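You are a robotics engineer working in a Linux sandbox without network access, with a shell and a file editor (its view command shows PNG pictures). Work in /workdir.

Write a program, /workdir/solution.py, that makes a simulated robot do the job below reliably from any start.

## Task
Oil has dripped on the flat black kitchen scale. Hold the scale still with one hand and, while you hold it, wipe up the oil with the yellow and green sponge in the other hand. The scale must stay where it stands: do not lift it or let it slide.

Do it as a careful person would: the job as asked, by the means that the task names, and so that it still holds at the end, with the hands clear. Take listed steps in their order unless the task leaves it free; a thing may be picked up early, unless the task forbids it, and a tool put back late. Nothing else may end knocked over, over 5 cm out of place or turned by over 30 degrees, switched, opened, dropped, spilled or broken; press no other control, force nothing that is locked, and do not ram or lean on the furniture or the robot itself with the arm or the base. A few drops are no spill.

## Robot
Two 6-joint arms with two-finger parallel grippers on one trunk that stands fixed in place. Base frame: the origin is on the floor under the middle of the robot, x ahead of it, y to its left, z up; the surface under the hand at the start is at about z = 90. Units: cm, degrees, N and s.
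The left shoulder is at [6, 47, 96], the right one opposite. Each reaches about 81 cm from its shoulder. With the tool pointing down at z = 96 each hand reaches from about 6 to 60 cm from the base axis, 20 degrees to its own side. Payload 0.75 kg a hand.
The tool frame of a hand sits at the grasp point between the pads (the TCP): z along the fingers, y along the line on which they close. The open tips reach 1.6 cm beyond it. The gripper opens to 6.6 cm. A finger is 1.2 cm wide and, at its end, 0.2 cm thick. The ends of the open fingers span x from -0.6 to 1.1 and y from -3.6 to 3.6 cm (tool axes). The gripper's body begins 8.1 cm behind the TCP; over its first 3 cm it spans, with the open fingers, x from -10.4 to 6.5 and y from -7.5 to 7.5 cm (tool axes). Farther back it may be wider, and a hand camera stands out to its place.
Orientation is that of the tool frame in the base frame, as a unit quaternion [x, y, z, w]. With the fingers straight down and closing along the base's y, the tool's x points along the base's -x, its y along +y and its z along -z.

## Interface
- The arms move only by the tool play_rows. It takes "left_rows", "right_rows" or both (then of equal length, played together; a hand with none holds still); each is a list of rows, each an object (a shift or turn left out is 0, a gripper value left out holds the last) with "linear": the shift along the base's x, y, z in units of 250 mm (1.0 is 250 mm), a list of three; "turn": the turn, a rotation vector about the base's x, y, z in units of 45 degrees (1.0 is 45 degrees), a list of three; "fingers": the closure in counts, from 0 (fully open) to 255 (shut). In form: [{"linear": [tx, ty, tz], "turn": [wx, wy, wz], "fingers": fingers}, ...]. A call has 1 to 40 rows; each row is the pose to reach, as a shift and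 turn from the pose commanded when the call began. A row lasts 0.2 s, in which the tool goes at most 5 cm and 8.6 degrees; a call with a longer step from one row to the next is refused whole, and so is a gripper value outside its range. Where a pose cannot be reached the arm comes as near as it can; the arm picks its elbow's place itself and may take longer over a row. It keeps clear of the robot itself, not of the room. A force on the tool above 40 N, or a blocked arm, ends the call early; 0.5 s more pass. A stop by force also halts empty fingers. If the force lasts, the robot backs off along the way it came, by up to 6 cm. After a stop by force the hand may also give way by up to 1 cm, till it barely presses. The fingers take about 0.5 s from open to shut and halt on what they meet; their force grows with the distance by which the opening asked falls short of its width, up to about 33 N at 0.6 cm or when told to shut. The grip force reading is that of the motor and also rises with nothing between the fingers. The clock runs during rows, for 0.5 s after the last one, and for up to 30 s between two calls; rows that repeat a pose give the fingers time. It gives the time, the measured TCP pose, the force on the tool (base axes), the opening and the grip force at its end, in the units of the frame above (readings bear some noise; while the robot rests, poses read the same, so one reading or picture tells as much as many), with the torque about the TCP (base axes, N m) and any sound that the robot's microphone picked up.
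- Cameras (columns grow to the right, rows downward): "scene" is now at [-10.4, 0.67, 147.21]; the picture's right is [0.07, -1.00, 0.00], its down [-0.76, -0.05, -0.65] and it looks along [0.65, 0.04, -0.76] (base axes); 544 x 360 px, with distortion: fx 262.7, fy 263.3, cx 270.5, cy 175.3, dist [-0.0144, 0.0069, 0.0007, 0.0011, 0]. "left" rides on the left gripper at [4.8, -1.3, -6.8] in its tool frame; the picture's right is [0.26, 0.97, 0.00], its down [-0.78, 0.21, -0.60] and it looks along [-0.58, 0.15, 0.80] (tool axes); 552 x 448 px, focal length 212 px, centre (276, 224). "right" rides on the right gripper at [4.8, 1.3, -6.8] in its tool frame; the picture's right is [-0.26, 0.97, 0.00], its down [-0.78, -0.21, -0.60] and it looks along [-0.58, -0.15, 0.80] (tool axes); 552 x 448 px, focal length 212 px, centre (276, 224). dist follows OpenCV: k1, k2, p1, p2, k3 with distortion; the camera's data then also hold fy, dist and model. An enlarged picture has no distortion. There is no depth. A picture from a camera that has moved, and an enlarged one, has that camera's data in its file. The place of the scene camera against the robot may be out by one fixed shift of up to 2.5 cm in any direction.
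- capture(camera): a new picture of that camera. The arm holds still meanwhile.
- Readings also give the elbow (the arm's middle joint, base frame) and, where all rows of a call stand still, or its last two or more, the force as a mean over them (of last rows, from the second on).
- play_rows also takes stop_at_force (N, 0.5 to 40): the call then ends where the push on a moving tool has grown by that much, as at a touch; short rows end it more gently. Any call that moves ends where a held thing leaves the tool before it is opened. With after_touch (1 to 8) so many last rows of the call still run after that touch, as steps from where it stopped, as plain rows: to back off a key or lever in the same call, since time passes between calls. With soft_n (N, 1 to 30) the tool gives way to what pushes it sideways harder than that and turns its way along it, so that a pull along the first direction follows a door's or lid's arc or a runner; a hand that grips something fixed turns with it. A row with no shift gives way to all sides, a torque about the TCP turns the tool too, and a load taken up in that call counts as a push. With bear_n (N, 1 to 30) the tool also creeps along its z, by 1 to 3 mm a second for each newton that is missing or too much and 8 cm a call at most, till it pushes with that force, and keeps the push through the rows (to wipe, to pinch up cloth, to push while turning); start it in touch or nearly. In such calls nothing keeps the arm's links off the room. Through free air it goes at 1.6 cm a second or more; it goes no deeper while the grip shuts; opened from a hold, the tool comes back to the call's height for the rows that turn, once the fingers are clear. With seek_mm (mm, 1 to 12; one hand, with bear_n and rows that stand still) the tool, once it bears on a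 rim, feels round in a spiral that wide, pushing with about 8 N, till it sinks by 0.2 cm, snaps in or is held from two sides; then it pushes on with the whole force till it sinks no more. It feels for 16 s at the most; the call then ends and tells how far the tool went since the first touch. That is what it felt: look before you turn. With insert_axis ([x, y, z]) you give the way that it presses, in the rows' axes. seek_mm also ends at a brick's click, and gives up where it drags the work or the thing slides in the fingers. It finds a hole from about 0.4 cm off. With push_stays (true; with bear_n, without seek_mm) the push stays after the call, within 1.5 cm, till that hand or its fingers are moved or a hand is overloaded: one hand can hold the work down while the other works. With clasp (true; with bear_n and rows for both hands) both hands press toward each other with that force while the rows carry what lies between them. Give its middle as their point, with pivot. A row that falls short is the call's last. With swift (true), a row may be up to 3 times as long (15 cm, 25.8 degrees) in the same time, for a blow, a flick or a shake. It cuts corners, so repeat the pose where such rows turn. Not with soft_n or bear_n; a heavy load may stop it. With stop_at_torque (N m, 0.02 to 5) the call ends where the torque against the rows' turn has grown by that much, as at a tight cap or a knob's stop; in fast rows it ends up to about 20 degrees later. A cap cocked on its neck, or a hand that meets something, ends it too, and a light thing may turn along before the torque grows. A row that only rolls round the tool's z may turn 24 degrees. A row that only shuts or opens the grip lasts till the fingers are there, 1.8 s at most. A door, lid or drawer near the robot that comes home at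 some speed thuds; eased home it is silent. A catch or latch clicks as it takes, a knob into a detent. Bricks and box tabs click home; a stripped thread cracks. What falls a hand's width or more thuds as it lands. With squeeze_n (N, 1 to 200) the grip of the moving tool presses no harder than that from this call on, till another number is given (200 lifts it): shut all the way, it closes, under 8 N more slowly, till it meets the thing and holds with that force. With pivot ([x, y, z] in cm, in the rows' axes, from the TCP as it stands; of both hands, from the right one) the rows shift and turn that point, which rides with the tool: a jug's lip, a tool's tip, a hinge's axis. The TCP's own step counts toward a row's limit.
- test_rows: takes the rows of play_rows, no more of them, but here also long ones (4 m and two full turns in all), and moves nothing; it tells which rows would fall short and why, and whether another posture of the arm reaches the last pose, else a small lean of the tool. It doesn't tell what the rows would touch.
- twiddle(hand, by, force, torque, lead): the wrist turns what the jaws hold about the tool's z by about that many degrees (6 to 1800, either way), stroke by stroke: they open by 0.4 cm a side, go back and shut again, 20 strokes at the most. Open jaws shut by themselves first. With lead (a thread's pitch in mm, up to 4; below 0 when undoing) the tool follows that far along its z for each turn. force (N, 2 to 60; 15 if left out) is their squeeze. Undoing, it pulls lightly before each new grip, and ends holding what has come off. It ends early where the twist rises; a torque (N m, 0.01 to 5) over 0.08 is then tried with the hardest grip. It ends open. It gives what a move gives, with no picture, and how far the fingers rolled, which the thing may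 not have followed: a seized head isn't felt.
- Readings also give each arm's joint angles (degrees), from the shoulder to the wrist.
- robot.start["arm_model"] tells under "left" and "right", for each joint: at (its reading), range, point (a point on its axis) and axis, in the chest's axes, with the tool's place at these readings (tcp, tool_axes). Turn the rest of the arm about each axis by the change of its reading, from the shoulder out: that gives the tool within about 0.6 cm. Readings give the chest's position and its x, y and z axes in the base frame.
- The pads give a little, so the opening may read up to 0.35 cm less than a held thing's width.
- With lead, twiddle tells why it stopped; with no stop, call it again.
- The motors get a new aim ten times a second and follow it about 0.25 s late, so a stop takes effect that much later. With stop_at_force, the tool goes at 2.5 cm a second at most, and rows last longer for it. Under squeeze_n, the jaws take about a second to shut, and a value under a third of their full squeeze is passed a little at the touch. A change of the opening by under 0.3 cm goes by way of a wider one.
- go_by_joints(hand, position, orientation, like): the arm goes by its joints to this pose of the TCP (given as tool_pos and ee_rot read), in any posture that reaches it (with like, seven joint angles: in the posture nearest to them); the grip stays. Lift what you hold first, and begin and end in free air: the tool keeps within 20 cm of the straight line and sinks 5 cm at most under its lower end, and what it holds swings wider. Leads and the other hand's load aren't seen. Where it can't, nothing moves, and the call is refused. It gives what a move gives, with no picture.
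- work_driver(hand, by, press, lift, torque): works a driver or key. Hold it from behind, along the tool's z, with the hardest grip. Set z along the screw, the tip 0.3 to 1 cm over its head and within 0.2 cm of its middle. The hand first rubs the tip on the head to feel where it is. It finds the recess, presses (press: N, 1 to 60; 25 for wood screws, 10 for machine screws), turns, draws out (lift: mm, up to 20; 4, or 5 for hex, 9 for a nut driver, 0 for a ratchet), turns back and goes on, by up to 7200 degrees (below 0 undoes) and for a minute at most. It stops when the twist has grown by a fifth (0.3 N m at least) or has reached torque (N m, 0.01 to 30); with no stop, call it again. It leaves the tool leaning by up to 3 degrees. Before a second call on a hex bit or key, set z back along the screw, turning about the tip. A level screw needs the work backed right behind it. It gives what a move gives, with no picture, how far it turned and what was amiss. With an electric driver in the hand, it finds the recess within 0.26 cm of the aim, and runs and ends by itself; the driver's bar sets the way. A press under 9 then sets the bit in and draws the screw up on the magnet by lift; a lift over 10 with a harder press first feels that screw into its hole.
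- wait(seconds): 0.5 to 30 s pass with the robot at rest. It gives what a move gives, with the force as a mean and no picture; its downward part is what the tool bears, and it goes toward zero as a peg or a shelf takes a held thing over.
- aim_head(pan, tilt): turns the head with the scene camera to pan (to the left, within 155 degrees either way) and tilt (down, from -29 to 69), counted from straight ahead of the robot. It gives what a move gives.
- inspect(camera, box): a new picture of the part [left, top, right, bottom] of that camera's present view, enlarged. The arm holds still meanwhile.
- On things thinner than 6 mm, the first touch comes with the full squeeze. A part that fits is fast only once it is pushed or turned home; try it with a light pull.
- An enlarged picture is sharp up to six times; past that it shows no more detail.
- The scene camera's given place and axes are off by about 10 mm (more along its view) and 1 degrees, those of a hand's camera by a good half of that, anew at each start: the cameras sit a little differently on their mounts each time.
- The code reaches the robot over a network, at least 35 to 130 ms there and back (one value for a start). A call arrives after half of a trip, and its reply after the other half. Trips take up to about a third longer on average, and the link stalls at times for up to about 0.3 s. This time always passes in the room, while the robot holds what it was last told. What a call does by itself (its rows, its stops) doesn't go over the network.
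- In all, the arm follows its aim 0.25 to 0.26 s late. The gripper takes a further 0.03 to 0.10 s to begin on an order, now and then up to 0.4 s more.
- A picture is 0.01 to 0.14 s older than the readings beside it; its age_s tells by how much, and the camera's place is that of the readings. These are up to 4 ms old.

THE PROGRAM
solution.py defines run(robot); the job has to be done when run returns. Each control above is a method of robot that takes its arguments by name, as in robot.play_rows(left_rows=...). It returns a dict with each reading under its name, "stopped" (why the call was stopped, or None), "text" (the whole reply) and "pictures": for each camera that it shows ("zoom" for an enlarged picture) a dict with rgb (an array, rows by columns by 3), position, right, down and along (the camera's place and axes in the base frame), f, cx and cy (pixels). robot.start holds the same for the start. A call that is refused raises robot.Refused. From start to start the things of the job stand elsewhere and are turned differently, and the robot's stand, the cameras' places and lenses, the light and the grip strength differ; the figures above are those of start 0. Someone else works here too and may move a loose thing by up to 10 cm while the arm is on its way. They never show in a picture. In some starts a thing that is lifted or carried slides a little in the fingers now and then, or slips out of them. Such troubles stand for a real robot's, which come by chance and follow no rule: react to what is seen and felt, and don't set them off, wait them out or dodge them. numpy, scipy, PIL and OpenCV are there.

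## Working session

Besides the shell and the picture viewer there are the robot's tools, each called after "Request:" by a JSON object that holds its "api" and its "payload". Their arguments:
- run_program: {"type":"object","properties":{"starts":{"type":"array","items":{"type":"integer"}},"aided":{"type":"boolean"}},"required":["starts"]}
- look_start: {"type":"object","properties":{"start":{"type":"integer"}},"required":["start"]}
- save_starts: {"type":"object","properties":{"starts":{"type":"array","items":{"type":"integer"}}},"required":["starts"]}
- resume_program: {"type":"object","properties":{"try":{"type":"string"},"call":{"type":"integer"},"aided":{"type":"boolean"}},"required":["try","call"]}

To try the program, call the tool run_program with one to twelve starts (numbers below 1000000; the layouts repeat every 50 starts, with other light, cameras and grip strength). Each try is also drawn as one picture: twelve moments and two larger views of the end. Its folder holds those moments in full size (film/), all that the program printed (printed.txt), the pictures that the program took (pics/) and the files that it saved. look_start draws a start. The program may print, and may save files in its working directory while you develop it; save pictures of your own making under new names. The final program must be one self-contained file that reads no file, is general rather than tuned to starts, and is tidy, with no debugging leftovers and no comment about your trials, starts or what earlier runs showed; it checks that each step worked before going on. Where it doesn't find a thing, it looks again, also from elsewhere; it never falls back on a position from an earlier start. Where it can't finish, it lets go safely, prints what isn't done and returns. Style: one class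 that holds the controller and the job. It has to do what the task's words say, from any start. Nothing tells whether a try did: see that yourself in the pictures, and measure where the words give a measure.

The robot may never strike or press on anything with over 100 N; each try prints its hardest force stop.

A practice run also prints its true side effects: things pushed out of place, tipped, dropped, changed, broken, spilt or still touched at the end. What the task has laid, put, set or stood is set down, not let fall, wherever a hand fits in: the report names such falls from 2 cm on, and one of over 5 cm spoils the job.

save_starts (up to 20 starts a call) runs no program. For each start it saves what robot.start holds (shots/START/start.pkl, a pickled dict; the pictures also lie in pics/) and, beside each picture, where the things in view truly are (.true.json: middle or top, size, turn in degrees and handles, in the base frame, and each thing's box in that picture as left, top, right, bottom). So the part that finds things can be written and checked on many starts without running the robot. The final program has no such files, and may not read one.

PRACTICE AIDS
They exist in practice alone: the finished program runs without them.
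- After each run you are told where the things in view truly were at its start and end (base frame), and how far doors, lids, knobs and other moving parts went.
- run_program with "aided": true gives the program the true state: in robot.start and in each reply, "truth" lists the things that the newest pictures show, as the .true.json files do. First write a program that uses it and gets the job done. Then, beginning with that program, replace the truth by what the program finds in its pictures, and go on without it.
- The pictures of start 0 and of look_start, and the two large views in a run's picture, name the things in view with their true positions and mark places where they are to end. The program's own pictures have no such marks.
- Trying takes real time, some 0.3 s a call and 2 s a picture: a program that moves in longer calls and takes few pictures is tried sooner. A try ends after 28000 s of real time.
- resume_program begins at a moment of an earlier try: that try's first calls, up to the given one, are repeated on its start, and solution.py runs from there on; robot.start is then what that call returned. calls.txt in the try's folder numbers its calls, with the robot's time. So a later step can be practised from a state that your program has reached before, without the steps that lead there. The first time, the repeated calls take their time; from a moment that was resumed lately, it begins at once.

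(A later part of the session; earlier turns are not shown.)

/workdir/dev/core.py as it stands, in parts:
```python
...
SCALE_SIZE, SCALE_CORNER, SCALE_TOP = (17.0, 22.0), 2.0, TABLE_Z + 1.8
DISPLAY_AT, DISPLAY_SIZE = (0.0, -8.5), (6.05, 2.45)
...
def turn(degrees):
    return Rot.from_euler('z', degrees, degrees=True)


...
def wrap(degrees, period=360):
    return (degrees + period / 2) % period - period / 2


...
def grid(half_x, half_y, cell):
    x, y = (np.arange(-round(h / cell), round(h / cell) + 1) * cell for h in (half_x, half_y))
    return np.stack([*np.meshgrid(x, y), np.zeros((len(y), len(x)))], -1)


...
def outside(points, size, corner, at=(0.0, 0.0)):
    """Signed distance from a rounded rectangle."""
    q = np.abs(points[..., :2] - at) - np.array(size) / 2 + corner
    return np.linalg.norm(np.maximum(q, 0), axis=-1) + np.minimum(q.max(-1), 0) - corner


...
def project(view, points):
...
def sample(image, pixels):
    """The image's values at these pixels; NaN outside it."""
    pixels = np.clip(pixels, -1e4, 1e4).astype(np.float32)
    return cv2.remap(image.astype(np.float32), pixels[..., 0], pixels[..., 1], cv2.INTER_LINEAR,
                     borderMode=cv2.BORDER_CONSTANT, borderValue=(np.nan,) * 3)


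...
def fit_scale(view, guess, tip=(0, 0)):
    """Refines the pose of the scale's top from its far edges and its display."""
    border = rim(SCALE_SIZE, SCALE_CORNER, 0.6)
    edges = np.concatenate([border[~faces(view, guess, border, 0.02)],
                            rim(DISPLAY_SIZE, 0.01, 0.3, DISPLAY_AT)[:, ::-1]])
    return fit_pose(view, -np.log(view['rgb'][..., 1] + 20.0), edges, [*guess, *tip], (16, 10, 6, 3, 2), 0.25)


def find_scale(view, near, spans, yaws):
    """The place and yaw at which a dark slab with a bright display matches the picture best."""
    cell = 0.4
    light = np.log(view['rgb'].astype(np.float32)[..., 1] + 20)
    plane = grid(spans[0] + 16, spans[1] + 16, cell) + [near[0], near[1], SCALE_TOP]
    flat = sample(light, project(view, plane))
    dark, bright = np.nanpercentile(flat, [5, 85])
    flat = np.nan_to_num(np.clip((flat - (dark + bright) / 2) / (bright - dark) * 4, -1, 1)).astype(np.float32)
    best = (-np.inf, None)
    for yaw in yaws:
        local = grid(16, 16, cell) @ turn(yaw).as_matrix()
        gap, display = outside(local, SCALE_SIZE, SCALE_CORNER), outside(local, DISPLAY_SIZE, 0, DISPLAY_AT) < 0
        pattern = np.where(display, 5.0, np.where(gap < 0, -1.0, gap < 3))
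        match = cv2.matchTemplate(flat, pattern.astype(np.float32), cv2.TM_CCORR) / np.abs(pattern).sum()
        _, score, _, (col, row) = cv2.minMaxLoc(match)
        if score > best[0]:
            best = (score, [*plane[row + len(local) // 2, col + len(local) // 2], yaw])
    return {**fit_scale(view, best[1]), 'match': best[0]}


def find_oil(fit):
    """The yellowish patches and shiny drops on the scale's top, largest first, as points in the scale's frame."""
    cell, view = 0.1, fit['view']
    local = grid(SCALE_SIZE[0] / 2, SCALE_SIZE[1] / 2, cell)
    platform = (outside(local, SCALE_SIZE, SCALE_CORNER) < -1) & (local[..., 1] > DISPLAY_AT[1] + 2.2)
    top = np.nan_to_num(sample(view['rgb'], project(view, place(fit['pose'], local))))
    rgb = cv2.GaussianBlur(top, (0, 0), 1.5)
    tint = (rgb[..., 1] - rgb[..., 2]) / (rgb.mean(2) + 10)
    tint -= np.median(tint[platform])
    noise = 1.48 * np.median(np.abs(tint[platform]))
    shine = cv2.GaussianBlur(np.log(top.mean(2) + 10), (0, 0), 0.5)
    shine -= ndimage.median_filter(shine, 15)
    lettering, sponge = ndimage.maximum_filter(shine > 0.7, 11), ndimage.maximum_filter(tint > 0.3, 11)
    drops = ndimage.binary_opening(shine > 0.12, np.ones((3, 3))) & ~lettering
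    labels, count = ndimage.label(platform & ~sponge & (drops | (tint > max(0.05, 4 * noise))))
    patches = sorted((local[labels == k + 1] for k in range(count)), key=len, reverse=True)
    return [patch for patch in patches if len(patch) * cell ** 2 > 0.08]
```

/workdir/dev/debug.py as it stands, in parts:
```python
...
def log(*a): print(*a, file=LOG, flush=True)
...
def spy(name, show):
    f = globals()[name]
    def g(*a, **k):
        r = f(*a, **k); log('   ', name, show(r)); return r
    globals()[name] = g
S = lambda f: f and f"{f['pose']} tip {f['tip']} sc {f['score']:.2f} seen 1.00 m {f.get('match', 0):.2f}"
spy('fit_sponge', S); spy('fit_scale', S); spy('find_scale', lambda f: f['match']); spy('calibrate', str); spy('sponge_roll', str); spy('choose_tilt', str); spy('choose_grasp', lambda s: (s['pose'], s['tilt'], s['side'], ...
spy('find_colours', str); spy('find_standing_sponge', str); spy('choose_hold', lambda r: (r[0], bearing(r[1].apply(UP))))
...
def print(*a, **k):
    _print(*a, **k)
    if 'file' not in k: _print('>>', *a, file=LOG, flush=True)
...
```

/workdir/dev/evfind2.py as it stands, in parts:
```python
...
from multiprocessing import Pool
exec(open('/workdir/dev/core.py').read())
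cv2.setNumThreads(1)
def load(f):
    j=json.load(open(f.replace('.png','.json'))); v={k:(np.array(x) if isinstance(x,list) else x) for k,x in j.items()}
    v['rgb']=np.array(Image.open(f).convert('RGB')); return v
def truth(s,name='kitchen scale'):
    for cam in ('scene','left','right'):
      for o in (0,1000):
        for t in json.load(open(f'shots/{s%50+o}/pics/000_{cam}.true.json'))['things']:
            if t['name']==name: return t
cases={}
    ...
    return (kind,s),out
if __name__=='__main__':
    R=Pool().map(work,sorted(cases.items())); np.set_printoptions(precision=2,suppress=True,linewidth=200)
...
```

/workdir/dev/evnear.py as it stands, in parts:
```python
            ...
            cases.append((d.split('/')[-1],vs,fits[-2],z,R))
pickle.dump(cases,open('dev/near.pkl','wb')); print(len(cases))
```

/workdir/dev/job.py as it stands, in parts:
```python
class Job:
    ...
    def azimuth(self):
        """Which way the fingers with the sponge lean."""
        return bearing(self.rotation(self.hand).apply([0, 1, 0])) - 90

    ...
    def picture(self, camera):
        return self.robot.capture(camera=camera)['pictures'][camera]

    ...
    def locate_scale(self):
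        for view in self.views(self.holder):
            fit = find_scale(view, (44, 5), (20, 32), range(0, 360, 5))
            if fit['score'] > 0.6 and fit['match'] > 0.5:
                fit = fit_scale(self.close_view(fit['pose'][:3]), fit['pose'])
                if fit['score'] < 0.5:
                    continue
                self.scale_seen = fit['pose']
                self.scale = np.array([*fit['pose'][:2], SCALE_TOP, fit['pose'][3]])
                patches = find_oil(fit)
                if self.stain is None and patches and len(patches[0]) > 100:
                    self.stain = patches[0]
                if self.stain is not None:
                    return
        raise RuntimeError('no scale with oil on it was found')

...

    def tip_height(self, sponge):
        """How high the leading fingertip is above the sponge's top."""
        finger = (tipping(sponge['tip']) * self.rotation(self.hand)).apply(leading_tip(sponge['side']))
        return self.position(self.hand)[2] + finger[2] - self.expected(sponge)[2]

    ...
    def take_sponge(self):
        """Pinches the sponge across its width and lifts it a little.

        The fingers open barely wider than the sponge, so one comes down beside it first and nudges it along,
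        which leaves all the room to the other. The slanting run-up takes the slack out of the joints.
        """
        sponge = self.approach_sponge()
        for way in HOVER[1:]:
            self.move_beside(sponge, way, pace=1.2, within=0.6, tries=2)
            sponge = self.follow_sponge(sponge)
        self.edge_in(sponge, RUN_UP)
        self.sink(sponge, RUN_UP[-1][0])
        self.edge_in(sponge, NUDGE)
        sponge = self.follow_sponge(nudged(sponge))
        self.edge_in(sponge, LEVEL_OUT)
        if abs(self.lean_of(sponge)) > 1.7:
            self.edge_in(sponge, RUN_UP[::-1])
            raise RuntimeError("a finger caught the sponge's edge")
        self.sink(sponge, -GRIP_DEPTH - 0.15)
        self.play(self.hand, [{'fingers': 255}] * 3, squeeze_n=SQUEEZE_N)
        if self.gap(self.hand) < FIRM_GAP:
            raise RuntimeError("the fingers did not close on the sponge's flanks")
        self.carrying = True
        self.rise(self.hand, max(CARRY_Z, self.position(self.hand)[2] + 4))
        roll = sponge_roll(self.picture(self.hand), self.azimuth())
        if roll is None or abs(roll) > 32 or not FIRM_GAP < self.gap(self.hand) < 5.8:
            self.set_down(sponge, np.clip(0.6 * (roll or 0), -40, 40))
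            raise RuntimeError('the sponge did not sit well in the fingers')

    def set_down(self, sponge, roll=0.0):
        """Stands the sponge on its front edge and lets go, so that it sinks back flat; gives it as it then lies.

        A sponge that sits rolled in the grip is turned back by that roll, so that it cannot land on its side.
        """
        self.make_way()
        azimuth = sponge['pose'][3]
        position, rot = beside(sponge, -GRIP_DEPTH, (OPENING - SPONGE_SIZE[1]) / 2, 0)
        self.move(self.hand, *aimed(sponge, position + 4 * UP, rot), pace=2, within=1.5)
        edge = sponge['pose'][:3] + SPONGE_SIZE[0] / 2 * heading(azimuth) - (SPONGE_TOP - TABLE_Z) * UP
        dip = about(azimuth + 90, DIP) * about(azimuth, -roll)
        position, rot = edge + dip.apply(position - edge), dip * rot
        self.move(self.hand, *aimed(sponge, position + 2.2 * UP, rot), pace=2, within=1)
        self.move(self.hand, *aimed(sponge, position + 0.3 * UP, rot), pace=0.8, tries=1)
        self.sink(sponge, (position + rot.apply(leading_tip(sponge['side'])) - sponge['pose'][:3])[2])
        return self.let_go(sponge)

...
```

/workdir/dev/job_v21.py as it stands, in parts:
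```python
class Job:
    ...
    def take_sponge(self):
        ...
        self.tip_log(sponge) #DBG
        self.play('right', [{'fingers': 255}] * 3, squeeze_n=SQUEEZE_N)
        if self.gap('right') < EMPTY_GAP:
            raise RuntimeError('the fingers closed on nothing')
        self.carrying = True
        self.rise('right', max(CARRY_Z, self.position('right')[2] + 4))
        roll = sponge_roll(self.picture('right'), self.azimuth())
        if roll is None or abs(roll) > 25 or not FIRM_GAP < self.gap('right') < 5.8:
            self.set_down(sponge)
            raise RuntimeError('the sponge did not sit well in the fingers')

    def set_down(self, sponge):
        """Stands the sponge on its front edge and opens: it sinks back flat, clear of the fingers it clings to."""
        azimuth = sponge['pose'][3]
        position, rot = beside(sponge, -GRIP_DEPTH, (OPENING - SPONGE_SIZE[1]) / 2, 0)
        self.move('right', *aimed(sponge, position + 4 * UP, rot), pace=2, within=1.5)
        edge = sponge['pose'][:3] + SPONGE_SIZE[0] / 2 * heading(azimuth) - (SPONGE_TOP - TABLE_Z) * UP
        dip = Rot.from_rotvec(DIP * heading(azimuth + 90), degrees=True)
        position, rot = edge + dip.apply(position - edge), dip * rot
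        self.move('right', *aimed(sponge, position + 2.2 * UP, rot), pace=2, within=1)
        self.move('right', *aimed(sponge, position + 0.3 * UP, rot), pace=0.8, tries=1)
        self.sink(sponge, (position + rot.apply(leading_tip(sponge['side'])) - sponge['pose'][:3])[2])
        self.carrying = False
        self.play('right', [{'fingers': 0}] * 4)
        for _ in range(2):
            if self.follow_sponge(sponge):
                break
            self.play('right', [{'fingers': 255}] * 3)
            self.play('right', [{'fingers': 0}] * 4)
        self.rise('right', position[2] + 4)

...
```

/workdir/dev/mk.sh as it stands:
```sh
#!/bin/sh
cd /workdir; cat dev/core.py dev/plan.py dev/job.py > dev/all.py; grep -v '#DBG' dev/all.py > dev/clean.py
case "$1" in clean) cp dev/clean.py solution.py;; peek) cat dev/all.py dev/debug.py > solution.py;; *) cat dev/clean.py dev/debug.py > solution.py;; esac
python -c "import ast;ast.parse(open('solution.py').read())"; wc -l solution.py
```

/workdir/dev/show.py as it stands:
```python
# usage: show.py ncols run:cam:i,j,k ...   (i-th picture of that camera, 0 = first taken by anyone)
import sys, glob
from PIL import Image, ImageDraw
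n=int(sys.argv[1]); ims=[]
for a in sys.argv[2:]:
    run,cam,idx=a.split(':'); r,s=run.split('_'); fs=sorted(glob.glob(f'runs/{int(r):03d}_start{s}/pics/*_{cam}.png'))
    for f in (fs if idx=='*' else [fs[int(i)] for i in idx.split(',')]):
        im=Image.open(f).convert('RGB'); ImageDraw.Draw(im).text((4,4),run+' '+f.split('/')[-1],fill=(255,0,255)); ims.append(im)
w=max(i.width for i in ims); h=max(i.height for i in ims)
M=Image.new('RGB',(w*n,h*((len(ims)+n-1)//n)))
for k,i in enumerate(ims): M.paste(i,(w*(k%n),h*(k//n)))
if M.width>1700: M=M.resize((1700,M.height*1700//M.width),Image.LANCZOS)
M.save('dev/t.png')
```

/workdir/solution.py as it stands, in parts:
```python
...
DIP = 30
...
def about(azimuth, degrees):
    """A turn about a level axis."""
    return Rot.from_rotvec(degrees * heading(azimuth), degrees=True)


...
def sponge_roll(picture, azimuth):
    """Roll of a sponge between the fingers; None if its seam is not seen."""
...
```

```bash
cd /workdir; python - <<'E'
import json
def T(s,name):
    for cam in ('scene','left','right'):
        for t in json.load(open(f'shots/{s}/pics/000_{cam}.true.json'))['things']:
            if t['name']==name: return t
for s in range(50):
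    a,b=T(s,'kitchen scale'),T(s+1000,'kitchen scale'); c,d=T(s,'sponge'),T(s+1000,'sponge')
    f=lambda t:t and (t['centre'],t.get('yaw'))
    if f(a)!=f(b) or f(c)!=f(d): print(s,f(a),f(b),f(c),f(d))
print(T(37,'kitchen scale'),T(37,'sponge'))
E
python dev/show.py 2 53_137:scene:0,1
```

```text
33 ([49.1, 5.8, 90.9], 3.0) ([49.1, 5.8, 90.9], 2.0) ([39.0, -16.7, 91.6], None) ([39.0, -16.7, 91.6], None)
{'name': 'kitchen scale', 'centre': [41.3, 5.6, 90.9], 'size': [17.0, 22.0, 1.8], 'yaw': 18.0, 'tilt': 0, 'foot_top_z': [90.0, 91.8], 'box': [218, 169, 297, 223]} {'name': 'sponge', 'centre': [40.6, -19.5, 91.6], 'corners': [[45.6, -17.4, 90.3], [40.6, -14.1, 91.7], [35.6, -21.6, 92.9], [40.6, -24.9, 90.3]], 'top_z': 93.2, 'box': [319, 180, 354, 210]}
```

```bash
cd /workdir; head -20 runs/053_start137/log.txt | cut -c1-200; ls runs/053_start137/pics | head -14; ls -d runs/*start137
```

```text
1 2.4 move<park<prepare l [ 28.27  32.74 110.08] st 43.2 F [9.5, -6.8, 5.2] gap 6.59 0.1 -  
      T sponge [40.6, -19.5, 91.6] top 93.2 yaw 56
2 capture prepare left
    calibrate (array([ 0.21,  0.68, -0.18]), np.float64(0.9230769230769231))
3 5.0 move<park<prepare r [ 28.34 -39.88 110.12] st 41.5 F [11.4, 5.4, 6.7] gap 6.59 0.1 -  
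4 capture prepare right
    calibrate (array([ 0.07,  0.19, -0.2 ]), np.float64(1.0))
5 aim_head views<locate_scale<prepare 
6 capture views<locate_scale<prepare scene
    fit_scale [41.83  3.6  96.28 16.67] tip [0. 0.] sc 1.00 seen 1.00 m 0.00
    find_scale 0.6429005165592028
7 inspect close_view<locate_scale<prepare scene
    fit_scale [41.59  3.56 96.56 16.78] tip [0. 0.] sc 0.87 seen 1.00 m 0.00
    find_oil [(20.35, array([-0.02,  1.98]), array([4.6, 6. ]))]
8 aim_head views<locate_scale<hold_scale 
9 capture views<locate_scale<hold_scale scene
    fit_scale [41.8   3.6  96.29 16.66] tip [0. 0.] sc 1.00 seen 1.00 m 0.00
    find_scale 0.6428298216771688
10 inspect close_view<locate_scale<hold_scale scene
    fit_scale [41.57  3.56 96.56 16.78] tip [0. 0.] sc 0.87 seen 1.00 m 0.00
000_left.json
000_left.png
000_right.json
000_right.png
000_scene.json
000_scene.png
002_left.json
002_left.png
005_right.json
005_right.png
007_scene.json
007_scene.png
008_zoom.json
008_zoom.png
runs/053_start137
```

View /workdir/dev/t.png

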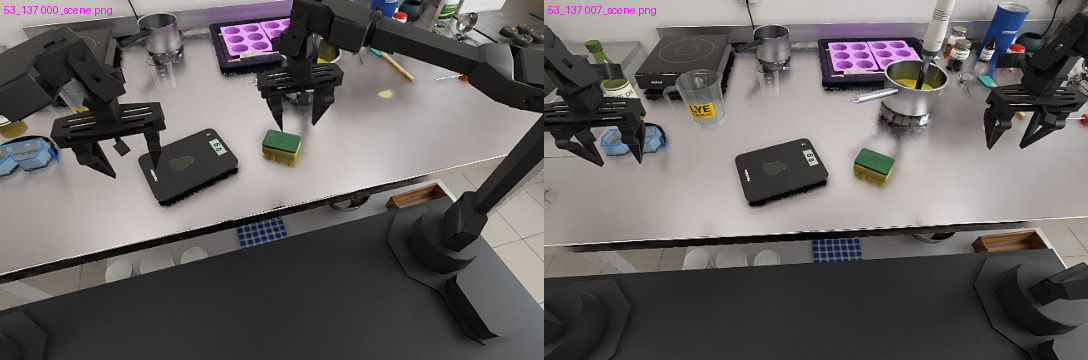

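```bash
cd /workdir; python - <<'E'
s=open('dev/core.py').read()
old=s[s.index("def find_scale("):s.index("def find_oil(")]
new='''def match_scale(view, near, spans, yaws):
    """For each yaw the pose at which a dark slab with a bright display matches the picture; the best comes first."""
    cell = 0.4
    plane = grid(spans[0] + 16, spans[1] + 16, cell) + [near[0], near[1], SCALE_TOP]
    flat = sample(np.log(view['rgb'][..., 1] + 20.0), project(view, plane))
    dark, bright = np.nanpercentile(flat, [5, 85])
    flat = np.nan_to_num(np.clip((flat - (dark + bright) / 2) / (bright - dark) * 4, -1, 1)).astype(np.float32)
    matches = []
    for yaw in yaws:
        local = grid(16, 16, cell) @ turn(yaw).as_matrix()
        gap, display = outside(local, SCALE_SIZE, SCALE_CORNER), outside(local, DISPLAY_SIZE, 0, DISPLAY_AT)
        pattern = np.select([display < 0, display < 1.2, gap < 0, gap < 3], [10, -5, -1, 1]).astype(np.float32)
        _, score, _, (col, row) = cv2.minMaxLoc(cv2.matchTemplate(flat, pattern, cv2.TM_CCORR))
        matches.append((score / np.abs(pattern).sum(), [*plane[row + len(local) // 2, col + len(local) // 2], yaw]))
    return [pose for _, pose in sorted(matches, reverse=True)]


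def find_scale(view, near, spans, yaws):
    """The best fit among a few well-matching poses that are turned differently."""
    found = []
    for guess in match_scale(view, near, spans, yaws):
        if all(abs(wrap(guess[3] - fit['pose'][3])) > 30 for fit in found):
            found.append(fit_scale(view, guess))
            if found[-1]['score'] > 0.8 or len(found) == 4:
                break
    return max(found, key=lambda fit: fit['score'])


'''
open('dev/core.py','w').write(s.replace(old,new))
s=open('dev/job.py').read()
s=s.replace("if fit['score'] > 0.6 and fit['match'] > 0.5:","if fit['score'] > 0.6:")
open('dev/job.py','w').write(s)
s=open('dev/debug.py').read()
s=s.replace("spy('find_scale', lambda f: f['match']); ","")
open('dev/debug.py','w').write(s)
E
cat > dev/evfind3.py <<'E'
src=open('dev/evfind2.py').read(); exec(src[:src.index('VAR=')])
def work(item):
    (kind,s),f=item; view=load(f); t=truth(s)
    fit=find_scale(view,(44,5),(20,32),range(0,360,5))
    return kind,s,fit['score'],abs(wrap(fit['pose'][3]-t['yaw'])),np.linalg.norm(fit['pose'][:2]-t['centre'][:2]),fit['pose'][2]
if __name__=='__main__':
    R=Pool().map(work,sorted(cases.items()))
    for kind in 'rs':
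        A=np.array([r[2:] for r in R if r[0]==kind]); ok=(A[:,1]<8)&(A[:,2]<7)
        print(kind,len(A),'ok',ok.sum(),'min ok score',A[ok,0].min(),'max dp',A[ok,2].max(),'z',A[ok,3].min(),A[ok,3].max(),'false scores',A[~ok,0].round(2))
    for r in R:
        if r[0]=='r' and (r[2]<0.9 or r[4]>3.5): print(r)
    for name,vs,far,z,Rr in pickle.load(open('dev/near.pkl','rb')):
        for d in ((0,0),(3,-3),(-4,2)):
            fit=find_scale(vs[0],np.array(far[:2])+d,(6,6),far[3]+2+np.arange(-8,9,4))
            e=np.abs(fit['pose']-far[:4])
            if e[:3].max()>0.4 or fit['score']<far[6]-.08: print(name,d,e.round(2),round(fit['score'],2),far[6])
E
time python dev/evfind3.py
```

```text
r 100 ok 100 min ok score 0.9626865671641791 max dp 3.3957829112016356 z 91.00353759537273 96.2762914933589 false scores []
s 110 ok 101 min ok score 0.6538461538461539 max dp 3.3524767493414713 z 90.58733600100862 96.4409967583472 false scores [0.57 0.62 0.62 0.53 0.65 0.62 0.57 0.8  0.69]
047_start102 (0, 0) [0.89 0.52 0.81 1.58] 0.89 1.0
047_start102 (3, -3) [0.86 0.51 0.79 1.53] 0.89 1.0
047_start102 (-4, 2) [0.89 0.52 0.81 1.58] 0.89 1.0
real	0m30.669s
user	0m47.502s
sys	0m1.468s
```

```bash
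cd /workdir; sed -n '/choose_grasp/,$p' runs/054_start131/log.txt | grep -v capture | sed 's/array//g; s/np.float64//g' | cut -c1-150 | sed -n '18,140p'
```

```text
33 39.0 move<move_beside<edge_in r [ 42.94 -14.94  94.43] st 45.4 F [-8.9, -15.7, -1.7] gap 6.6 0.1 H  
      T sponge [44.8, -15.7, 91.6] top 93.2 yaw -23
34 40.4 move<move_beside<edge_in r [ 42.97 -14.48  93.74] st 46.5 F [-9.5, -15.1, -1.7] gap 6.6 0.1 H  
      T sponge [45.0, -15.4, 91.6] top 93.2 yaw -24
    fit_sponge [ 44.5  -15.29  93.39 333.77] tip [-2.71  0.05] sc 0.94 seen 1.00 m 0.00
   LEAN 0.6 h -1.3
36 41.9 sink<take_sponge r [ 43.09 -14.25  93.32] st 46.5 F [0.9, 2.3, 7.3] gap 6.6 0.1 H  
      T sponge [45.1, -15.3, 91.6] top 93.2 yaw -26
37 43.3 sink<take_sponge r [ 43.17 -14.24  92.81] st 46.4 F [1.2, 2.4, 7.8] gap 6.6 0.0 H  
      T sponge [45.2, -15.3, 91.7] top 93.5 yaw -26
38 45.5 take_sponge r [ 43.16 -14.26  92.66] st 46.4 F [1.2, 3.1, 7.1] gap 4.6 5.6 H  
      T sponge [45.2, -15.3, 91.6] top 93.3 yaw -25
39 47.1 move<rise<take_sponge r [ 42.99 -14.4   94.77] st 47.6 F [1.8, -0.2, -9.4] gap 4.03 5.8 H  
      T sponge [44.9, -15.4, 92.9] top 95.3 yaw -26
40 48.3 move<rise<take_sponge r [ 43.2  -14.29  97.21] st 47.8 F [0.6, 1.3, -7.8] gap 3.67 6.6 H  
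      T sponge [45.1, -15.2, 95.3] top 97.7 yaw -24
      T sponge [45.1, -15.2, 95.3] top 97.8 yaw -24
    sponge_roll 13.367491906239735
42 51.8 move<stand_by r [ 36.37 -10.45  98.24] st 39.5 F [8.1, 9.4, -3.9] gap 3.38 7.5 H  
      T sponge [37.3, -9.0, 95.7] top 98.3 yaw 58
43 inspect close_view<oil_left scene
    fit_scale [42.83 10.27 92.89 -1.01] tip [-0. -0.] sc 0.85 seen 1.00 m 0.00
    find_oil [(19.0, ([0.21, 2.25]), ([4.2, 5.6]))]
44 55.2 move<wipe_round r [45.09  9.81 97.88] st 58.4 F [-18.9, -26.9, -6.4] gap 3.38 7.6 H  
      T sponge [46.4, 11.2, 95.4] top 97.7 yaw 53
45 56.6 move<wipe_round r [45.13 10.35 95.76] st 58.4 F [-4.7, -8.5, 4.5] gap 3.41 8.3 H  
      T sponge [46.4, 11.7, 93.6] top 95.6 yaw 54
46 57.6 move<wipe_round r [45.24 10.49 95.29] st 58.5 F [-18.2, -27.0, 0.9] gap 3.46 9.0 H  
      T sponge [46.5, 11.8, 93.5] top 95.3 yaw 55
47 59.8 press<wipe_round r [45.3  10.57 95.02] st 58.5 F [-7.7, -13.6, 4.4] gap 3.46 8.9 H  
      T sponge [46.5, 11.8, 93.4] top 95.1 yaw 55
48 63.8 press<wipe_round r [41.95  8.21 94.52] st 54.8 F [5.3, 15.0, 7.3] gap 3.48 9.0 H  
      T sponge [42.9, 10.0, 93.5] top 95.8 yaw 63
49 65.0 move<rise<stand_by r [42.65  7.35 95.62] st 55.4 F [-7.2, -8.9, -5.6] gap 3.43 7.7 H  
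      T sponge [43.8, 9.0, 93.6] top 95.6 yaw 60
50 66.1 move<rise<stand_by r [42.22  7.88 96.08] st 55.5 F [-2.4, -4.1, -8.4] gap 3.38 7.7 H  
      T sponge [43.4, 9.4, 93.8] top 96.0 yaw 58
51 67.1 move<rise<stand_by r [42.02  8.27 96.83] st 55.5 F [-0.1, -1.2, -8.2] gap 3.38 7.4 H  
      T sponge [43.2, 9.8, 94.3] top 96.7 yaw 59
52 70.1 move<stand_by r [ 36.14 -10.37  99.66] st 39.0 F [11.2, 13.9, 1.2] gap 3.38 6.9 H  
      T sponge [37.3, -8.7, 97.3] top 99.6 yaw 59
53 71.4 move<stand_by r [ 36.39 -10.81  98.85] st 38.3 F [-0.9, -2.5, 3.6] gap 3.38 7.5 H  
      T sponge [37.5, -9.2, 96.5] top 98.8 yaw 59
54 72.4 move<stand_by r [ 36.27 -10.76  97.32] st 38.3 F [-1.3, -3.0, 2.4] gap 3.38 7.4 H  
      T sponge [37.4, -9.2, 94.9] top 97.3 yaw 58
55 inspect close_view<oil_left scene
    fit_scale [42.86 10.23 92.89 -1.02] tip [-0. -0.] sc 0.86 seen 1.00 m 0.00
    find_oil [(0.09, ([-5.8,  8.6]), ([0.2, 0.2]))]
56 75.8 move<wipe_round r [44.94  9.69 96.28] st 58.4 F [-18.3, -27.9, -5.7] gap 3.38 7.1 H  
      T sponge [46.2, 11.2, 93.9] top 96.2 yaw 57
57 76.8 move<wipe_round r [45.01  9.87 96.76] st 58.6 F [-16.0, -23.5, -4.3] gap 3.38 7.1 H  
      T sponge [46.3, 11.3, 94.3] top 96.6 yaw 57
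58 78.0 move<wipe_round r [45.28 10.5  95.86] st 58.6 F [-13.1, -18.7, 0.9] gap 3.41 7.3 H  
      T sponge [46.6, 12.0, 93.6] top 95.7 yaw 58
59 79.0 move<wipe_round r [45.4  10.56 95.51] st 58.5 F [6.5, 8.2, 8.9] gap 3.43 7.8 H  
      T sponge [46.6, 12.1, 93.5] top 95.4 yaw 57
60 81.2 press<wipe_round r [45.37 10.55 95.42] st 58.5 F [4.8, 4.7, 9.4] gap 3.43 8.7 H  
      T sponge [46.6, 12.1, 93.5] top 95.3 yaw 58
61 85.2 press<wipe_round r [42.32  7.98 94.62] st 54.6 F [8.0, 18.5, 7.4] gap 3.46 9.4 H  
      T sponge [43.3, 9.8, 93.5] top 95.7 yaw 63
62 86.3 move<rise<stand_by r [42.57  7.42 95.37] st 55.1 F [-5.1, -5.3, -5.8] gap 3.43 8.0 H  
      T sponge [43.7, 9.1, 93.6] top 95.5 yaw 61
63 87.5 move<rise<stand_by r [42.71  7.67 96.34] st 55.4 F [3.4, 4.9, -5.2] gap 3.38 7.3 H  
      T sponge [43.9, 9.2, 94.0] top 96.3 yaw 58
64 88.5 move<rise<stand_by r [42.56  7.94 96.84] st 55.5 F [0.8, -1.3, -8.6] gap 3.38 7.1 H  
      T sponge [43.8, 9.5, 94.4] top 96.7 yaw 59
65 91.3 move<stand_by r [ 36.27 -10.38  99.88] st 39.1 F [11.2, 13.6, 1.3] gap 3.38 7.3 H  
      T sponge [37.4, -8.7, 97.5] top 99.8 yaw 59
66 92.5 move<stand_by r [ 36.3  -10.94  98.82] st 38.3 F [3.7, 1.3, 7.3] gap 3.38 7.5 H  
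      T sponge [37.5, -9.4, 96.5] top 98.7 yaw 58
67 93.5 move<stand_by r [ 36.18 -10.69  97.28] st 38.2 F [-0.3, -1.3, 5.0] gap 3.38 6.9 H  
      T sponge [37.3, -9.1, 94.9] top 97.2 yaw 59
68 inspect close_view<oil_left scene
      T sponge [37.3, -9.1, 94.9] top 97.2 yaw 58
    fit_scale [42.88 10.21 92.89 -1.01] tip [-0. -0.] sc 0.87 seen 1.00 m 0.00
    find_oil [(0.09, ([-5.8,  8.6]), ([0.2, 0.2]))]
>> Done: wiping up the oil.
69 94.7 move<stand_by<return_sponge r [ 36.15 -10.74  97.11] st 38.2 F [-7.2, -5.0, -0.6] gap 3.38 7.0 H  
      T sponge [37.2, -9.2, 94.7] top 97.1 yaw 59
70 97.9 move<set_down<return_sponge r [ 41.72 -16.5   97.11] st 45.4 F [-9.5, -13.6, -1.9] gap 3.38 7.1 H  
      T sponge [43.8, -17.4, 95.2] top 97.6 yaw -19
71 99.7 move<set_down<return_sponge r [ 43.53 -17.18  98.7 ] st 51.5 F [-15.8, -13.2, -6.6] gap 3.38 7.0 H  
      T sponge [44.2, -17.7, 95.9] top 100.0 yaw -19
72 101.1 move<set_down<return_sponge r [ 43.77 -16.97  97.31] st 51.1 F [1.7, 2.9, 6.2] gap 3.38 6.9 H  
      T sponge [44.4, -17.5, 94.5] top 98.7 yaw -18
73 102.5 sink<set_down<return_sponge r [ 43.81 -16.95  96.85] st 51.0 F [2.3, 2.4, 6.5] gap 3.38 7.7 H  
      T sponge [44.5, -17.5, 94.1] top 98.2 yaw -18
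74 104.0 let_go<set_down<return_sponge r [ 43.75 -17.    96.52] st 50.8 F [1.9, 2.1, 4.8] gap 6.58 0.0 H  
      T sponge [44.0, -16.6, 91.6] top 93.2 yaw -49
    fit_sponge [ 43.88 -16.47  93.79 308.83] tip [-3.  -0.1] sc 1.00 seen 1.00 m 0.00
76 105.2 move<rise<lift_off r [ 43.68 -17.11  97.14] st 51.2 F [-12.7, -9.5, -6.2] gap 6.58 0.0 H  
    fit_sponge [ 43.9  -16.5   93.84 308.93] tip [-3.07 -0.42] sc 0.99 seen 1.00 m 0.00
78 106.7 move<rise<lift_off r [ 43.68 -17.15 100.11] st 52.7 F [-7.8, -5.7, -8.7] gap 6.58 0.2 H  
    fit_sponge [ 43.95 -16.66  93.99 308.93] tip [-3.55 -0.6 ] sc 1.00 seen 1.00 m 0.00
>> Setback: the sponge does not lie as it lay.
80 108.0 move<rise<park r [ 43.77 -17.1  102.12] st 53.6 F [-9.1, -7.4, -7.9] gap 6.58 0.0 H  
81 110.8 move<park<hover_over_sponge r [ 28.55 -39.74 110.96] st 42.1 F [11.8, 5.2, 6.9] gap 6.58 0.1 H  
82 aim_head views<locate_sponge<hover_over_sponge 
    fit_sponge [ 44.65 -15.58  93.8  131.32] tip [-0.  0.] sc 1.00 seen 1.00 m 0.00
    choose_grasp (([ 44.65, -15.58,  93.2 , 311.32]), 40, -1, -88)
84 115.0 move<move_beside<hover_over_sponge r [ 38.33 -12.44 103.73] st 50.6 F [-7.5, -19.0, -5.0] gap 6.58 0.1 H  
    fit_sponge [ 43.29 -16.63  93.92 129.36] tip [-3.82 -0.68] sc 1.00 seen 1.00 m 0.00
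86 118.2 move<park<hover_over_sponge r [ 28.06 -39.53 109.65] st 41.2 F [0.5, 0.7, -9.9] gap 6.58 0.0 H  
87 aim_head views<locate_sponge<hover_over_sponge 
    fit_sponge [ 44.74 -15.61  93.69 131.18] tip [-0.  0.] sc 1.00 seen 1.00 m 0.00
    choose_grasp (([ 44.74, -15.61,  93.2 , 311.18]), 40, -1, -88)
89 122.3 move<move_beside<hover_over_sponge r [ 39.01 -12.53 104.25] st 51.0 F [-7.2, -18.4, -4.9] gap 6.58 0.0 H  
    fit_sponge [ 43.43 -16.57  93.96 129.41] tip [-3.57 -1.07] sc 1.00 seen 1.00 m 0.00
91 124.2 move<move_beside<take_sponge r [ 38.8  -15.17  99.75] st 47.3 F [9.2, 17.1, 1.4] gap 6.58 0.1 H  
92 125.2 move<move_beside<take_sponge r [ 38.94 -15.76 100.7 ] st 46.9 F [9.0, 18.9, 0.5] gap 6.58 0.1 H  
    fit_sponge [ 43.3  -16.72  93.74 309.27] tip [-3.77 -0.49] sc 0.99 seen 1.00 m 0.00
94 126.9 move<move_beside<take_sponge r [ 39.83 -17.58  97.71] st 44.5 F [8.0, 16.5, -0.7] gap 6.58 0.2 H  
    fit_sponge [ 43.36 -16.75  93.47 309.12] tip [-3.55  0.31] sc 1.00 seen 1.00 m 0.00
96 129.0 move<move_beside<edge_in r [ 40.55 -17.4   97.38] st 44.4 F [-8.1, -10.4, 0.2] gap 6.58 0.0 H  
97 131.6 move<move_beside<edge_in r [ 41.47 -16.38  95.49] st 45.4 F [-8.9, -15.1, -2.1] gap 6.58 0.1 H  
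98 133.2 move<move_beside<edge_in r [ 42.42 -15.67  95.39] st 46.8 F [-10.3, -14.5, -1.6] gap 6.58 0.2 H  
      T sponge [44.2, -16.5, 91.6] top 93.2 yaw -49
99 134.6 move<move_beside<edge_in r [ 43.04 -15.09  94.99] st 48.9 F [-11.0, -16.0, -2.2] gap 6.58 0.0 H  
      T sponge [44.6, -16.3, 91.6] top 93.2 yaw -52
    fit_sponge [ 44.08 -16.09  93.45 305.76] tip [-3.2   0.33] sc 0.95 seen 1.00 m 0.00
101 136.0 move<move_beside<edge_in r [ 43.26 -14.84  94.82] st 50.6 F [-11.8, -16.8, -2.4] gap 6.58 0.2 H  
      T sponge [44.7, -16.1, 91.6] top 93.2 yaw -55
102 137.6 move<move_beside<edge_in r [ 44.13 -14.33  94.23] st 53.0 F [-13.3, -18.3, -3.0] gap 6.58 0.2 H  
```

```bash
cd /workdir; sed -i "s/if fit\['score'\] > 0.6:\$/if fit['score'] > 0.75:/" dev/job.py; grep -n "0.75" dev/job.py; cat > dev/evyaw.py <<'E'
import sys,glob,re,numpy as np
num=lambda s:[float(x) for x in re.findall(r'-?\d+\.?\d*',s.replace('np.float64',''))]
wrap=lambda d,p=180:(d+p/2)%p-p/2
rows=[]
for run in sys.argv[1:]:
  for d in sorted(glob.glob(f'/workdir/runs/{int(run):03d}_*')):
    L=open(d+'/log.txt').read().split('\n'); T=None; roll=None; gap=0; wiped=0
    for i,l in enumerate(L):
        if '  T sponge' in l: T=num(l)
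        if 'choose_grasp' in l: G=num(l); wiped=0
        if 'wipe_round' in l: wiped=1
        if 'sponge_roll' in l and 'None' not in l: roll=num(l)[0]
        if re.search(r'\d let_go',l) and '  T sponge' in L[i+1] and roll is not None:
            A=num(L[i+1]); rows.append((roll,wrap(A[4]-T[4]),gap,G[4],G[5],G[6],T[2],T[3],wiped,np.hypot(A[0]-T[0],A[1]-T[1]),d.split('/')[-1]))
        m=re.search(r' gap (\S+)',l)
        if m and float(m.group(1))<6 and 'set_down' in l: gap=float(m.group(1))
for r in sorted(rows): print('roll %5.1f dyaw %4.0f gap %.1f tilt %2.0f side %2.0f tw %4.0f c %.1f top %.1f wiped %d move %.1f %s'%r)
E
python dev/evyaw.py 46 47 48 49 53 54
```

```text
120:            if fit['score'] > 0.75:
roll -88.5 dyaw    8 gap 2.3 tilt 40 side  1 tw    8 c 94.3 top 99.3 wiped 0 move 2.7 048_start113
roll -88.1 dyaw   15 gap 2.4 tilt 32 side  1 tw   16 c 94.6 top 99.6 wiped 0 move 3.1 048_start103
roll -88.1 dyaw   12 gap 2.4 tilt 32 side  1 tw   17 c 94.6 top 99.6 wiped 0 move 3.3 047_start103
roll  -3.4 dyaw    5 gap 3.4 tilt 32 side  1 tw   29 c 94.0 top 97.7 wiped 1 move 1.2 054_start129
roll  -2.9 dyaw    5 gap 3.5 tilt 32 side  1 tw   51 c 94.0 top 97.7 wiped 1 move 1.4 054_start170
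roll  -2.8 dyaw    0 gap 4.4 tilt 32 side  1 tw   29 c 94.1 top 97.8 wiped 1 move 1.2 054_start126
roll  -2.7 dyaw    3 gap 3.5 tilt 32 side  1 tw   88 c 94.1 top 97.8 wiped 1 move 1.1 054_start128
roll  -1.6 dyaw    3 gap 4.3 tilt 32 side  1 tw   52 c 94.1 top 97.8 wiped 1 move 1.4 053_start120
roll  -1.4 dyaw    2 gap 4.0 tilt 32 side  1 tw   45 c 94.0 top 97.4 wiped 1 move 0.9 053_start121
roll  -1.2 dyaw    1 gap 4.2 tilt 32 side  1 tw   81 c 93.7 top 97.2 wiped 1 move 1.0 053_start119
roll  -0.8 dyaw   -1 gap 4.4 tilt 40 side  1 tw   13 c 94.2 top 98.0 wiped 0 move 1.4 049_start113
roll  -0.7 dyaw   -1 gap 4.4 tilt 40 side  1 tw   13 c 94.4 top 98.2 wiped 0 move 1.3 049_start113
roll  -0.3 dyaw    3 gap 4.5 tilt 40 side  1 tw    9 c 94.2 top 98.0 wiped 0 move 1.4 049_start113
roll  -0.3 dyaw    3 gap 4.3 tilt 40 side  1 tw    9 c 94.2 top 98.0 wiped 0 move 1.2 049_start113
roll  -0.2 dyaw    0 gap 4.5 tilt 40 side  1 tw    8 c 94.3 top 98.2 wiped 0 move 1.2 049_start113
roll  -0.1 dyaw    1 gap 4.1 tilt 33 side  1 tw   46 c 94.1 top 97.8 wiped 1 move 0.9 047_start110
roll   0.1 dyaw    4 gap 4.3 tilt 34 side  1 tw   59 c 94.0 top 97.6 wiped 1 move 1.4 054_start134
roll   0.9 dyaw    6 gap 4.5 tilt 40 side  1 tw   23 c 94.4 top 98.3 wiped 0 move 1.2 054_start190
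roll   0.9 dyaw    2 gap 3.5 tilt 40 side  1 tw   18 c 94.0 top 97.7 wiped 1 move 1.1 046_start44
roll   1.0 dyaw    1 gap 4.3 tilt 40 side  1 tw    9 c 94.3 top 98.1 wiped 0 move 1.1 048_start113
roll   1.2 dyaw   -4 gap 4.3 tilt 40 side -1 tw -150 c 93.9 top 97.7 wiped 1 move 1.0 046_start90
roll   1.3 dyaw    5 gap 4.5 tilt 42 side  1 tw    8 c 94.6 top 98.5 wiped 1 move 1.3 047_start111
roll   1.3 dyaw    2 gap 3.2 tilt 32 side  1 tw   59 c 94.0 top 97.8 wiped 0 move 1.3 048_start95
roll   1.4 dyaw   -2 gap 4.3 tilt 32 side  1 tw   17 c 94.0 top 97.6 wiped 0 move 0.9 049_start103
roll   1.5 dyaw    4 gap 4.0 tilt 32 side  1 tw   16 c 94.1 top 97.8 wiped 1 move 1.1 053_start137
roll   1.5 dyaw    0 gap 4.1 tilt 32 side  1 tw   58 c 94.2 top 97.8 wiped 1 move 0.9 047_start108
roll   1.6 dyaw    1 gap 4.2 tilt 32 side  1 tw   15 c 94.1 top 97.7 wiped 0 move 1.2 049_start103
roll   1.6 dyaw    1 gap 4.1 tilt 32 side  1 tw   15 c 94.0 top 97.7 wiped 0 move 1.4 049_start103
roll   1.7 dyaw   -5 gap 4.1 tilt 40 side -1 tw -147 c 93.8 top 97.5 wiped 1 move 1.0 054_start190
roll   2.0 dyaw    3 gap 3.5 tilt 40 side  1 tw   30 c 94.1 top 97.8 wiped 0 move 0.9 046_start140
roll   2.2 dyaw    4 gap 3.9 tilt 32 side  1 tw   60 c 94.3 top 98.2 wiped 0 move 1.1 049_start66
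roll   2.2 dyaw    0 gap 4.2 tilt 32 side  1 tw   16 c 94.3 top 97.9 wiped 0 move 1.0 049_start103
roll   2.3 dyaw   -1 gap 4.2 tilt 32 side  1 tw   18 c 94.1 top 97.7 wiped 0 move 1.1 049_start103
roll   2.4 dyaw   -1 gap 4.3 tilt 32 side  1 tw   13 c 94.5 top 98.3 wiped 0 move 1.1 049_start37
roll   2.6 dyaw    4 gap 4.3 tilt 40 side  1 tw   25 c 94.3 top 98.1 wiped 0 move 0.8 046_start90
roll   2.6 dyaw    4 gap 4.4 tilt 32 side  1 tw   16 c 94.7 top 98.2 wiped 1 move 0.9 053_start153
roll   2.6 dyaw    8 gap 3.5 tilt 40 side  1 tw   10 c 94.3 top 98.0 wiped 1 move 0.6 046_start13
roll   2.7 dyaw    0 gap 4.3 tilt 32 side  1 tw   13 c 94.5 top 98.2 wiped 0 move 1.3 049_start37
roll   2.7 dyaw    5 gap 3.7 tilt 41 side  1 tw   28 c 94.2 top 97.8 wiped 1 move 1.1 054_start133
roll   2.8 dyaw   -1 gap 4.3 tilt 32 side  1 tw   17 c 94.2 top 97.9 wiped 0 move 1.2 048_start103
roll   2.8 dyaw   -2 gap 4.5 tilt 32 side  1 tw   13 c 94.5 top 98.3 wiped 0 move 1.1 048_start37
roll   2.8 dyaw    4 gap 4.3 tilt 32 side  1 tw   62 c 94.5 top 98.4 wiped 0 move 0.9 048_start66
roll   2.8 dyaw   -5 gap 4.0 tilt 32 side -1 tw  -45 c 94.3 top 98.0 wiped 1 move 1.1 046_start47
roll   2.9 dyaw   -4 gap 4.2 tilt 32 side  1 tw   18 c 94.4 top 98.1 wiped 0 move 1.3 049_start37
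roll   2.9 dyaw   -4 gap 4.3 tilt 32 side  1 tw   16 c 94.5 top 98.3 wiped 0 move 1.2 049_start37
roll   3.0 dyaw   -4 gap 4.3 tilt 39 side -1 tw  -98 c 94.2 top 97.9 wiped 1 move 0.9 047_start105
roll   3.2 dyaw   -2 gap 4.5 tilt 32 side -1 tw  -45 c 94.8 top 98.4 wiped 1 move 0.9 053_start118
roll   3.3 dyaw   -1 gap 4.5 tilt 40 side -1 tw   -7 c 94.5 top 98.2 wiped 0 move 1.0 046_start90
roll   3.3 dyaw    3 gap 3.5 tilt 32 side  1 tw   38 c 93.8 top 97.5 wiped 1 move 1.1 054_start127
roll   3.3 dyaw    1 gap 3.4 tilt 32 side  1 tw   12 c 93.7 top 97.3 wiped 1 move 1.2 053_start122
roll   3.4 dyaw   -1 gap 4.3 tilt 32 side  1 tw   17 c 94.5 top 98.3 wiped 0 move 1.3 049_start37
roll   3.5 dyaw    2 gap 4.4 tilt 40 side -1 tw   -6 c 94.5 top 98.2 wiped 0 move 1.0 054_start190
roll   3.7 dyaw    1 gap 3.8 tilt 40 side -1 tw -146 c 94.0 top 97.7 wiped 1 move 1.2 046_start140
roll   4.1 dyaw   -3 gap 4.3 tilt 32 side  1 tw   13 c 94.5 top 98.2 wiped 0 move 1.1 048_start37
roll   4.6 dyaw  -14 gap 4.5 tilt 37 side -1 tw  -30 c 94.9 top 98.5 wiped 1 move 0.8 047_start114
roll   4.6 dyaw    2 gap 3.6 tilt 40 side -1 tw   -6 c 94.4 top 98.0 wiped 0 move 0.8 046_start140
roll   4.7 dyaw   -6 gap 3.8 tilt 47 side -1 tw  -46 c 94.4 top 98.1 wiped 1 move 0.9 053_start123
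roll   4.7 dyaw   -4 gap 3.7 tilt 32 side  1 tw   28 c 94.3 top 98.0 wiped 1 move 1.2 047_start112
roll   4.9 dyaw   -2 gap 4.3 tilt 32 side  1 tw   18 c 94.5 top 98.3 wiped 0 move 1.0 048_start37
roll   4.9 dyaw   -8 gap 3.7 tilt 40 side  1 tw    8 c 94.4 top 98.1 wiped 1 move 1.1 053_start163
roll   5.1 dyaw    4 gap 3.5 tilt 32 side -1 tw  -37 c 94.5 top 98.2 wiped 1 move 0.9 047_start115
roll   5.2 dyaw    6 gap 3.8 tilt 41 side -1 tw  -60 c 94.5 top 98.1 wiped 1 move 0.9 047_start101
roll   6.7 dyaw    0 gap 3.9 tilt 32 side -1 tw  -87 c 94.2 top 97.9 wiped 1 move 1.1 053_start116
roll   7.2 dyaw   -3 gap 4.0 tilt 32 side -1 tw  -85 c 94.2 top 97.9 wiped 0 move 1.2 047_start109
roll   7.4 dyaw    0 gap 3.1 tilt 32 side -1 tw  -61 c 93.8 top 97.5 wiped 1 move 1.3 047_start106
roll   7.5 dyaw    2 gap 4.0 tilt 32 side -1 tw  -17 c 94.2 top 97.9 wiped 1 move 1.0 054_start130
roll   8.3 dyaw    1 gap 3.6 tilt 43 side -1 tw  -88 c 94.5 top 98.2 wiped 1 move 1.3 046_start32
roll  10.0 dyaw   -6 gap 3.4 tilt 32 side -1 tw   -8 c 94.3 top 98.0 wiped 1 move 1.1 053_start117
roll  10.6 dyaw    2 gap 3.6 tilt 32 side -1 tw  -56 c 94.0 top 97.9 wiped 0 move 1.4 048_start109
roll  10.9 dyaw    0 gap 3.6 tilt 32 side -1 tw  -64 c 94.0 top 97.9 wiped 0 move 1.4 048_start109
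roll  11.3 dyaw   -3 gap 3.8 tilt 32 side -1 tw  -66 c 94.0 top 97.9 wiped 0 move 1.3 048_start109
roll  12.3 dyaw   -2 gap 3.5 tilt 32 side -1 tw  -91 c 94.1 top 97.9 wiped 0 move 1.1 048_start95
roll  13.4 dyaw  -31 gap 3.4 tilt 40 side -1 tw  -57 c 94.1 top 98.2 wiped 1 move 1.0 054_start131
roll  13.5 dyaw   -1 gap 3.5 tilt 32 side -1 tw  -91 c 94.0 top 97.8 wiped 1 move 0.9 053_start145
roll  13.6 dyaw  -22 gap 3.8 tilt 32 side -1 tw  -56 c 93.9 top 97.8 wiped 1 move 1.0 047_start109
roll  14.6 dyaw  -13 gap 4.3 tilt 32 side -1 tw  -85 c 94.2 top 98.5 wiped 0 move 1.1 048_start66
roll  14.9 dyaw   -6 gap 4.3 tilt 32 side -1 tw  -87 c 94.2 top 98.5 wiped 0 move 0.9 049_start66
roll  15.5 dyaw   -2 gap 3.5 tilt 32 side -1 tw  -42 c 94.4 top 98.1 wiped 1 move 1.0 047_start102
roll  15.6 dyaw    6 gap 3.7 tilt 32 side -1 tw  -56 c 93.9 top 97.8 wiped 0 move 1.1 049_start109
roll  15.6 dyaw  -16 gap 4.2 tilt 32 side -1 tw -104 c 94.0 top 98.2 wiped 0 move 1.2 049_start66
roll  15.7 dyaw    3 gap 3.8 tilt 32 side -1 tw  -60 c 93.9 top 97.9 wiped 0 move 1.2 049_start109
roll  15.7 dyaw   -5 gap 3.9 tilt 32 side -1 tw  -87 c 93.8 top 97.8 wiped 0 move 0.3 049_start66
roll  15.9 dyaw   -3 gap 3.6 tilt 32 side -1 tw  -63 c 93.9 top 97.7 wiped 0 move 1.3 049_start109
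roll  16.2 dyaw  -17 gap 4.3 tilt 32 side -1 tw  -86 c 94.2 top 98.5 wiped 0 move 1.4 048_start66
roll  16.4 dyaw    8 gap 3.6 tilt 32 side -1 tw  -59 c 93.9 top 97.8 wiped 0 move 1.2 049_start109
roll  16.5 dyaw    5 gap 3.6 tilt 32 side -1 tw  -58 c 93.9 top 97.8 wiped 0 move 1.1 049_start109
roll  16.7 dyaw   -6 gap 4.2 tilt 32 side -1 tw -103 c 94.0 top 98.1 wiped 0 move 0.4 049_start66
roll  16.9 dyaw  -19 gap 3.5 tilt 43 side -1 tw  -88 c 93.9 top 97.9 wiped 1 move 0.9 054_start132
roll  20.2 dyaw   -4 gap 3.3 tilt 32 side -1 tw -101 c 93.8 top 97.9 wiped 0 move 0.6 049_start95
roll  20.4 dyaw   -6 gap 3.4 tilt 32 side -1 tw -100 c 93.9 top 98.1 wiped 0 move 0.5 049_start95
roll  20.9 dyaw   -5 gap 3.4 tilt 32 side -1 tw  -91 c 93.8 top 97.9 wiped 0 move 0.4 049_start95
roll  22.8 dyaw   -4 gap 3.3 tilt 32 side -1 tw -104 c 93.9 top 97.9 wiped 0 move 0.7 049_start95
roll  23.4 dyaw  -18 gap 3.7 tilt 32 side -1 tw  -98 c 94.3 top 98.7 wiped 0 move 1.4 048_start95
roll  24.9 dyaw   -2 gap 3.4 tilt 32 side -1 tw -102 c 93.9 top 98.0 wiped 0 move 0.8 049_start95
roll  25.7 dyaw  -18 gap 3.7 tilt 40 side -1 tw  -88 c 94.2 top 98.3 wiped 0 move 1.0 054_start131
```

```bash
cd /workdir; python - <<'E'
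s=open('dev/job.py').read()
s=s.replace("""            self.set_down(sponge, np.clip(0.6 * (roll or 0), -40, 40))
""","""            self.set_down(sponge)
""")
s=s.replace("    def set_down(self, sponge, roll=0.0):","    def set_down(self, sponge):")
s=s.replace("A sponge that sits rolled in the grip is turned back by that roll, so that it cannot land on its side.",
            "A sponge that sits rolled in the grip is levelled first, so that it does not swing round on one corner.")
s=s.replace("""        dip = about(azimuth + 90, DIP) * about(azimuth, -roll)
""","""        roll = np.clip(0.6 * (self.roll_in_grip() or 0), -40, 40)
        dip = about(azimuth + 90, DIP) * about(azimuth, -roll)
""")
s=s.replace("        roll = sponge_roll(self.picture(self.hand), self.azimuth())\n","        roll = self.roll_in_grip()\n")
s=s.replace("""    def tip_height(self, sponge):""","""    def roll_in_grip(self):
        return sponge_roll(self.picture(self.hand), self.azimuth())

    def tip_height(self, sponge):""")
open('dev/job.py','w').write(s)
E
cat dev/cycle_shim.py; dev/mk.sh; cat dev/cycle_shim.py >> solution.py
```

```text
CYCLES = 5
def run(robot):
    j = Job(Spy(robot)); j.prepare(); j.hold_scale()
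    for cycle in range(CYCLES):
        try:
            if not j.carrying: j.take_sponge()
            j.set_down(resting_place(j.home['right'], j.scale))
        except RuntimeError as e:
            print('Setback:', e)
    j.clear_hands()
1090 solution.py
```

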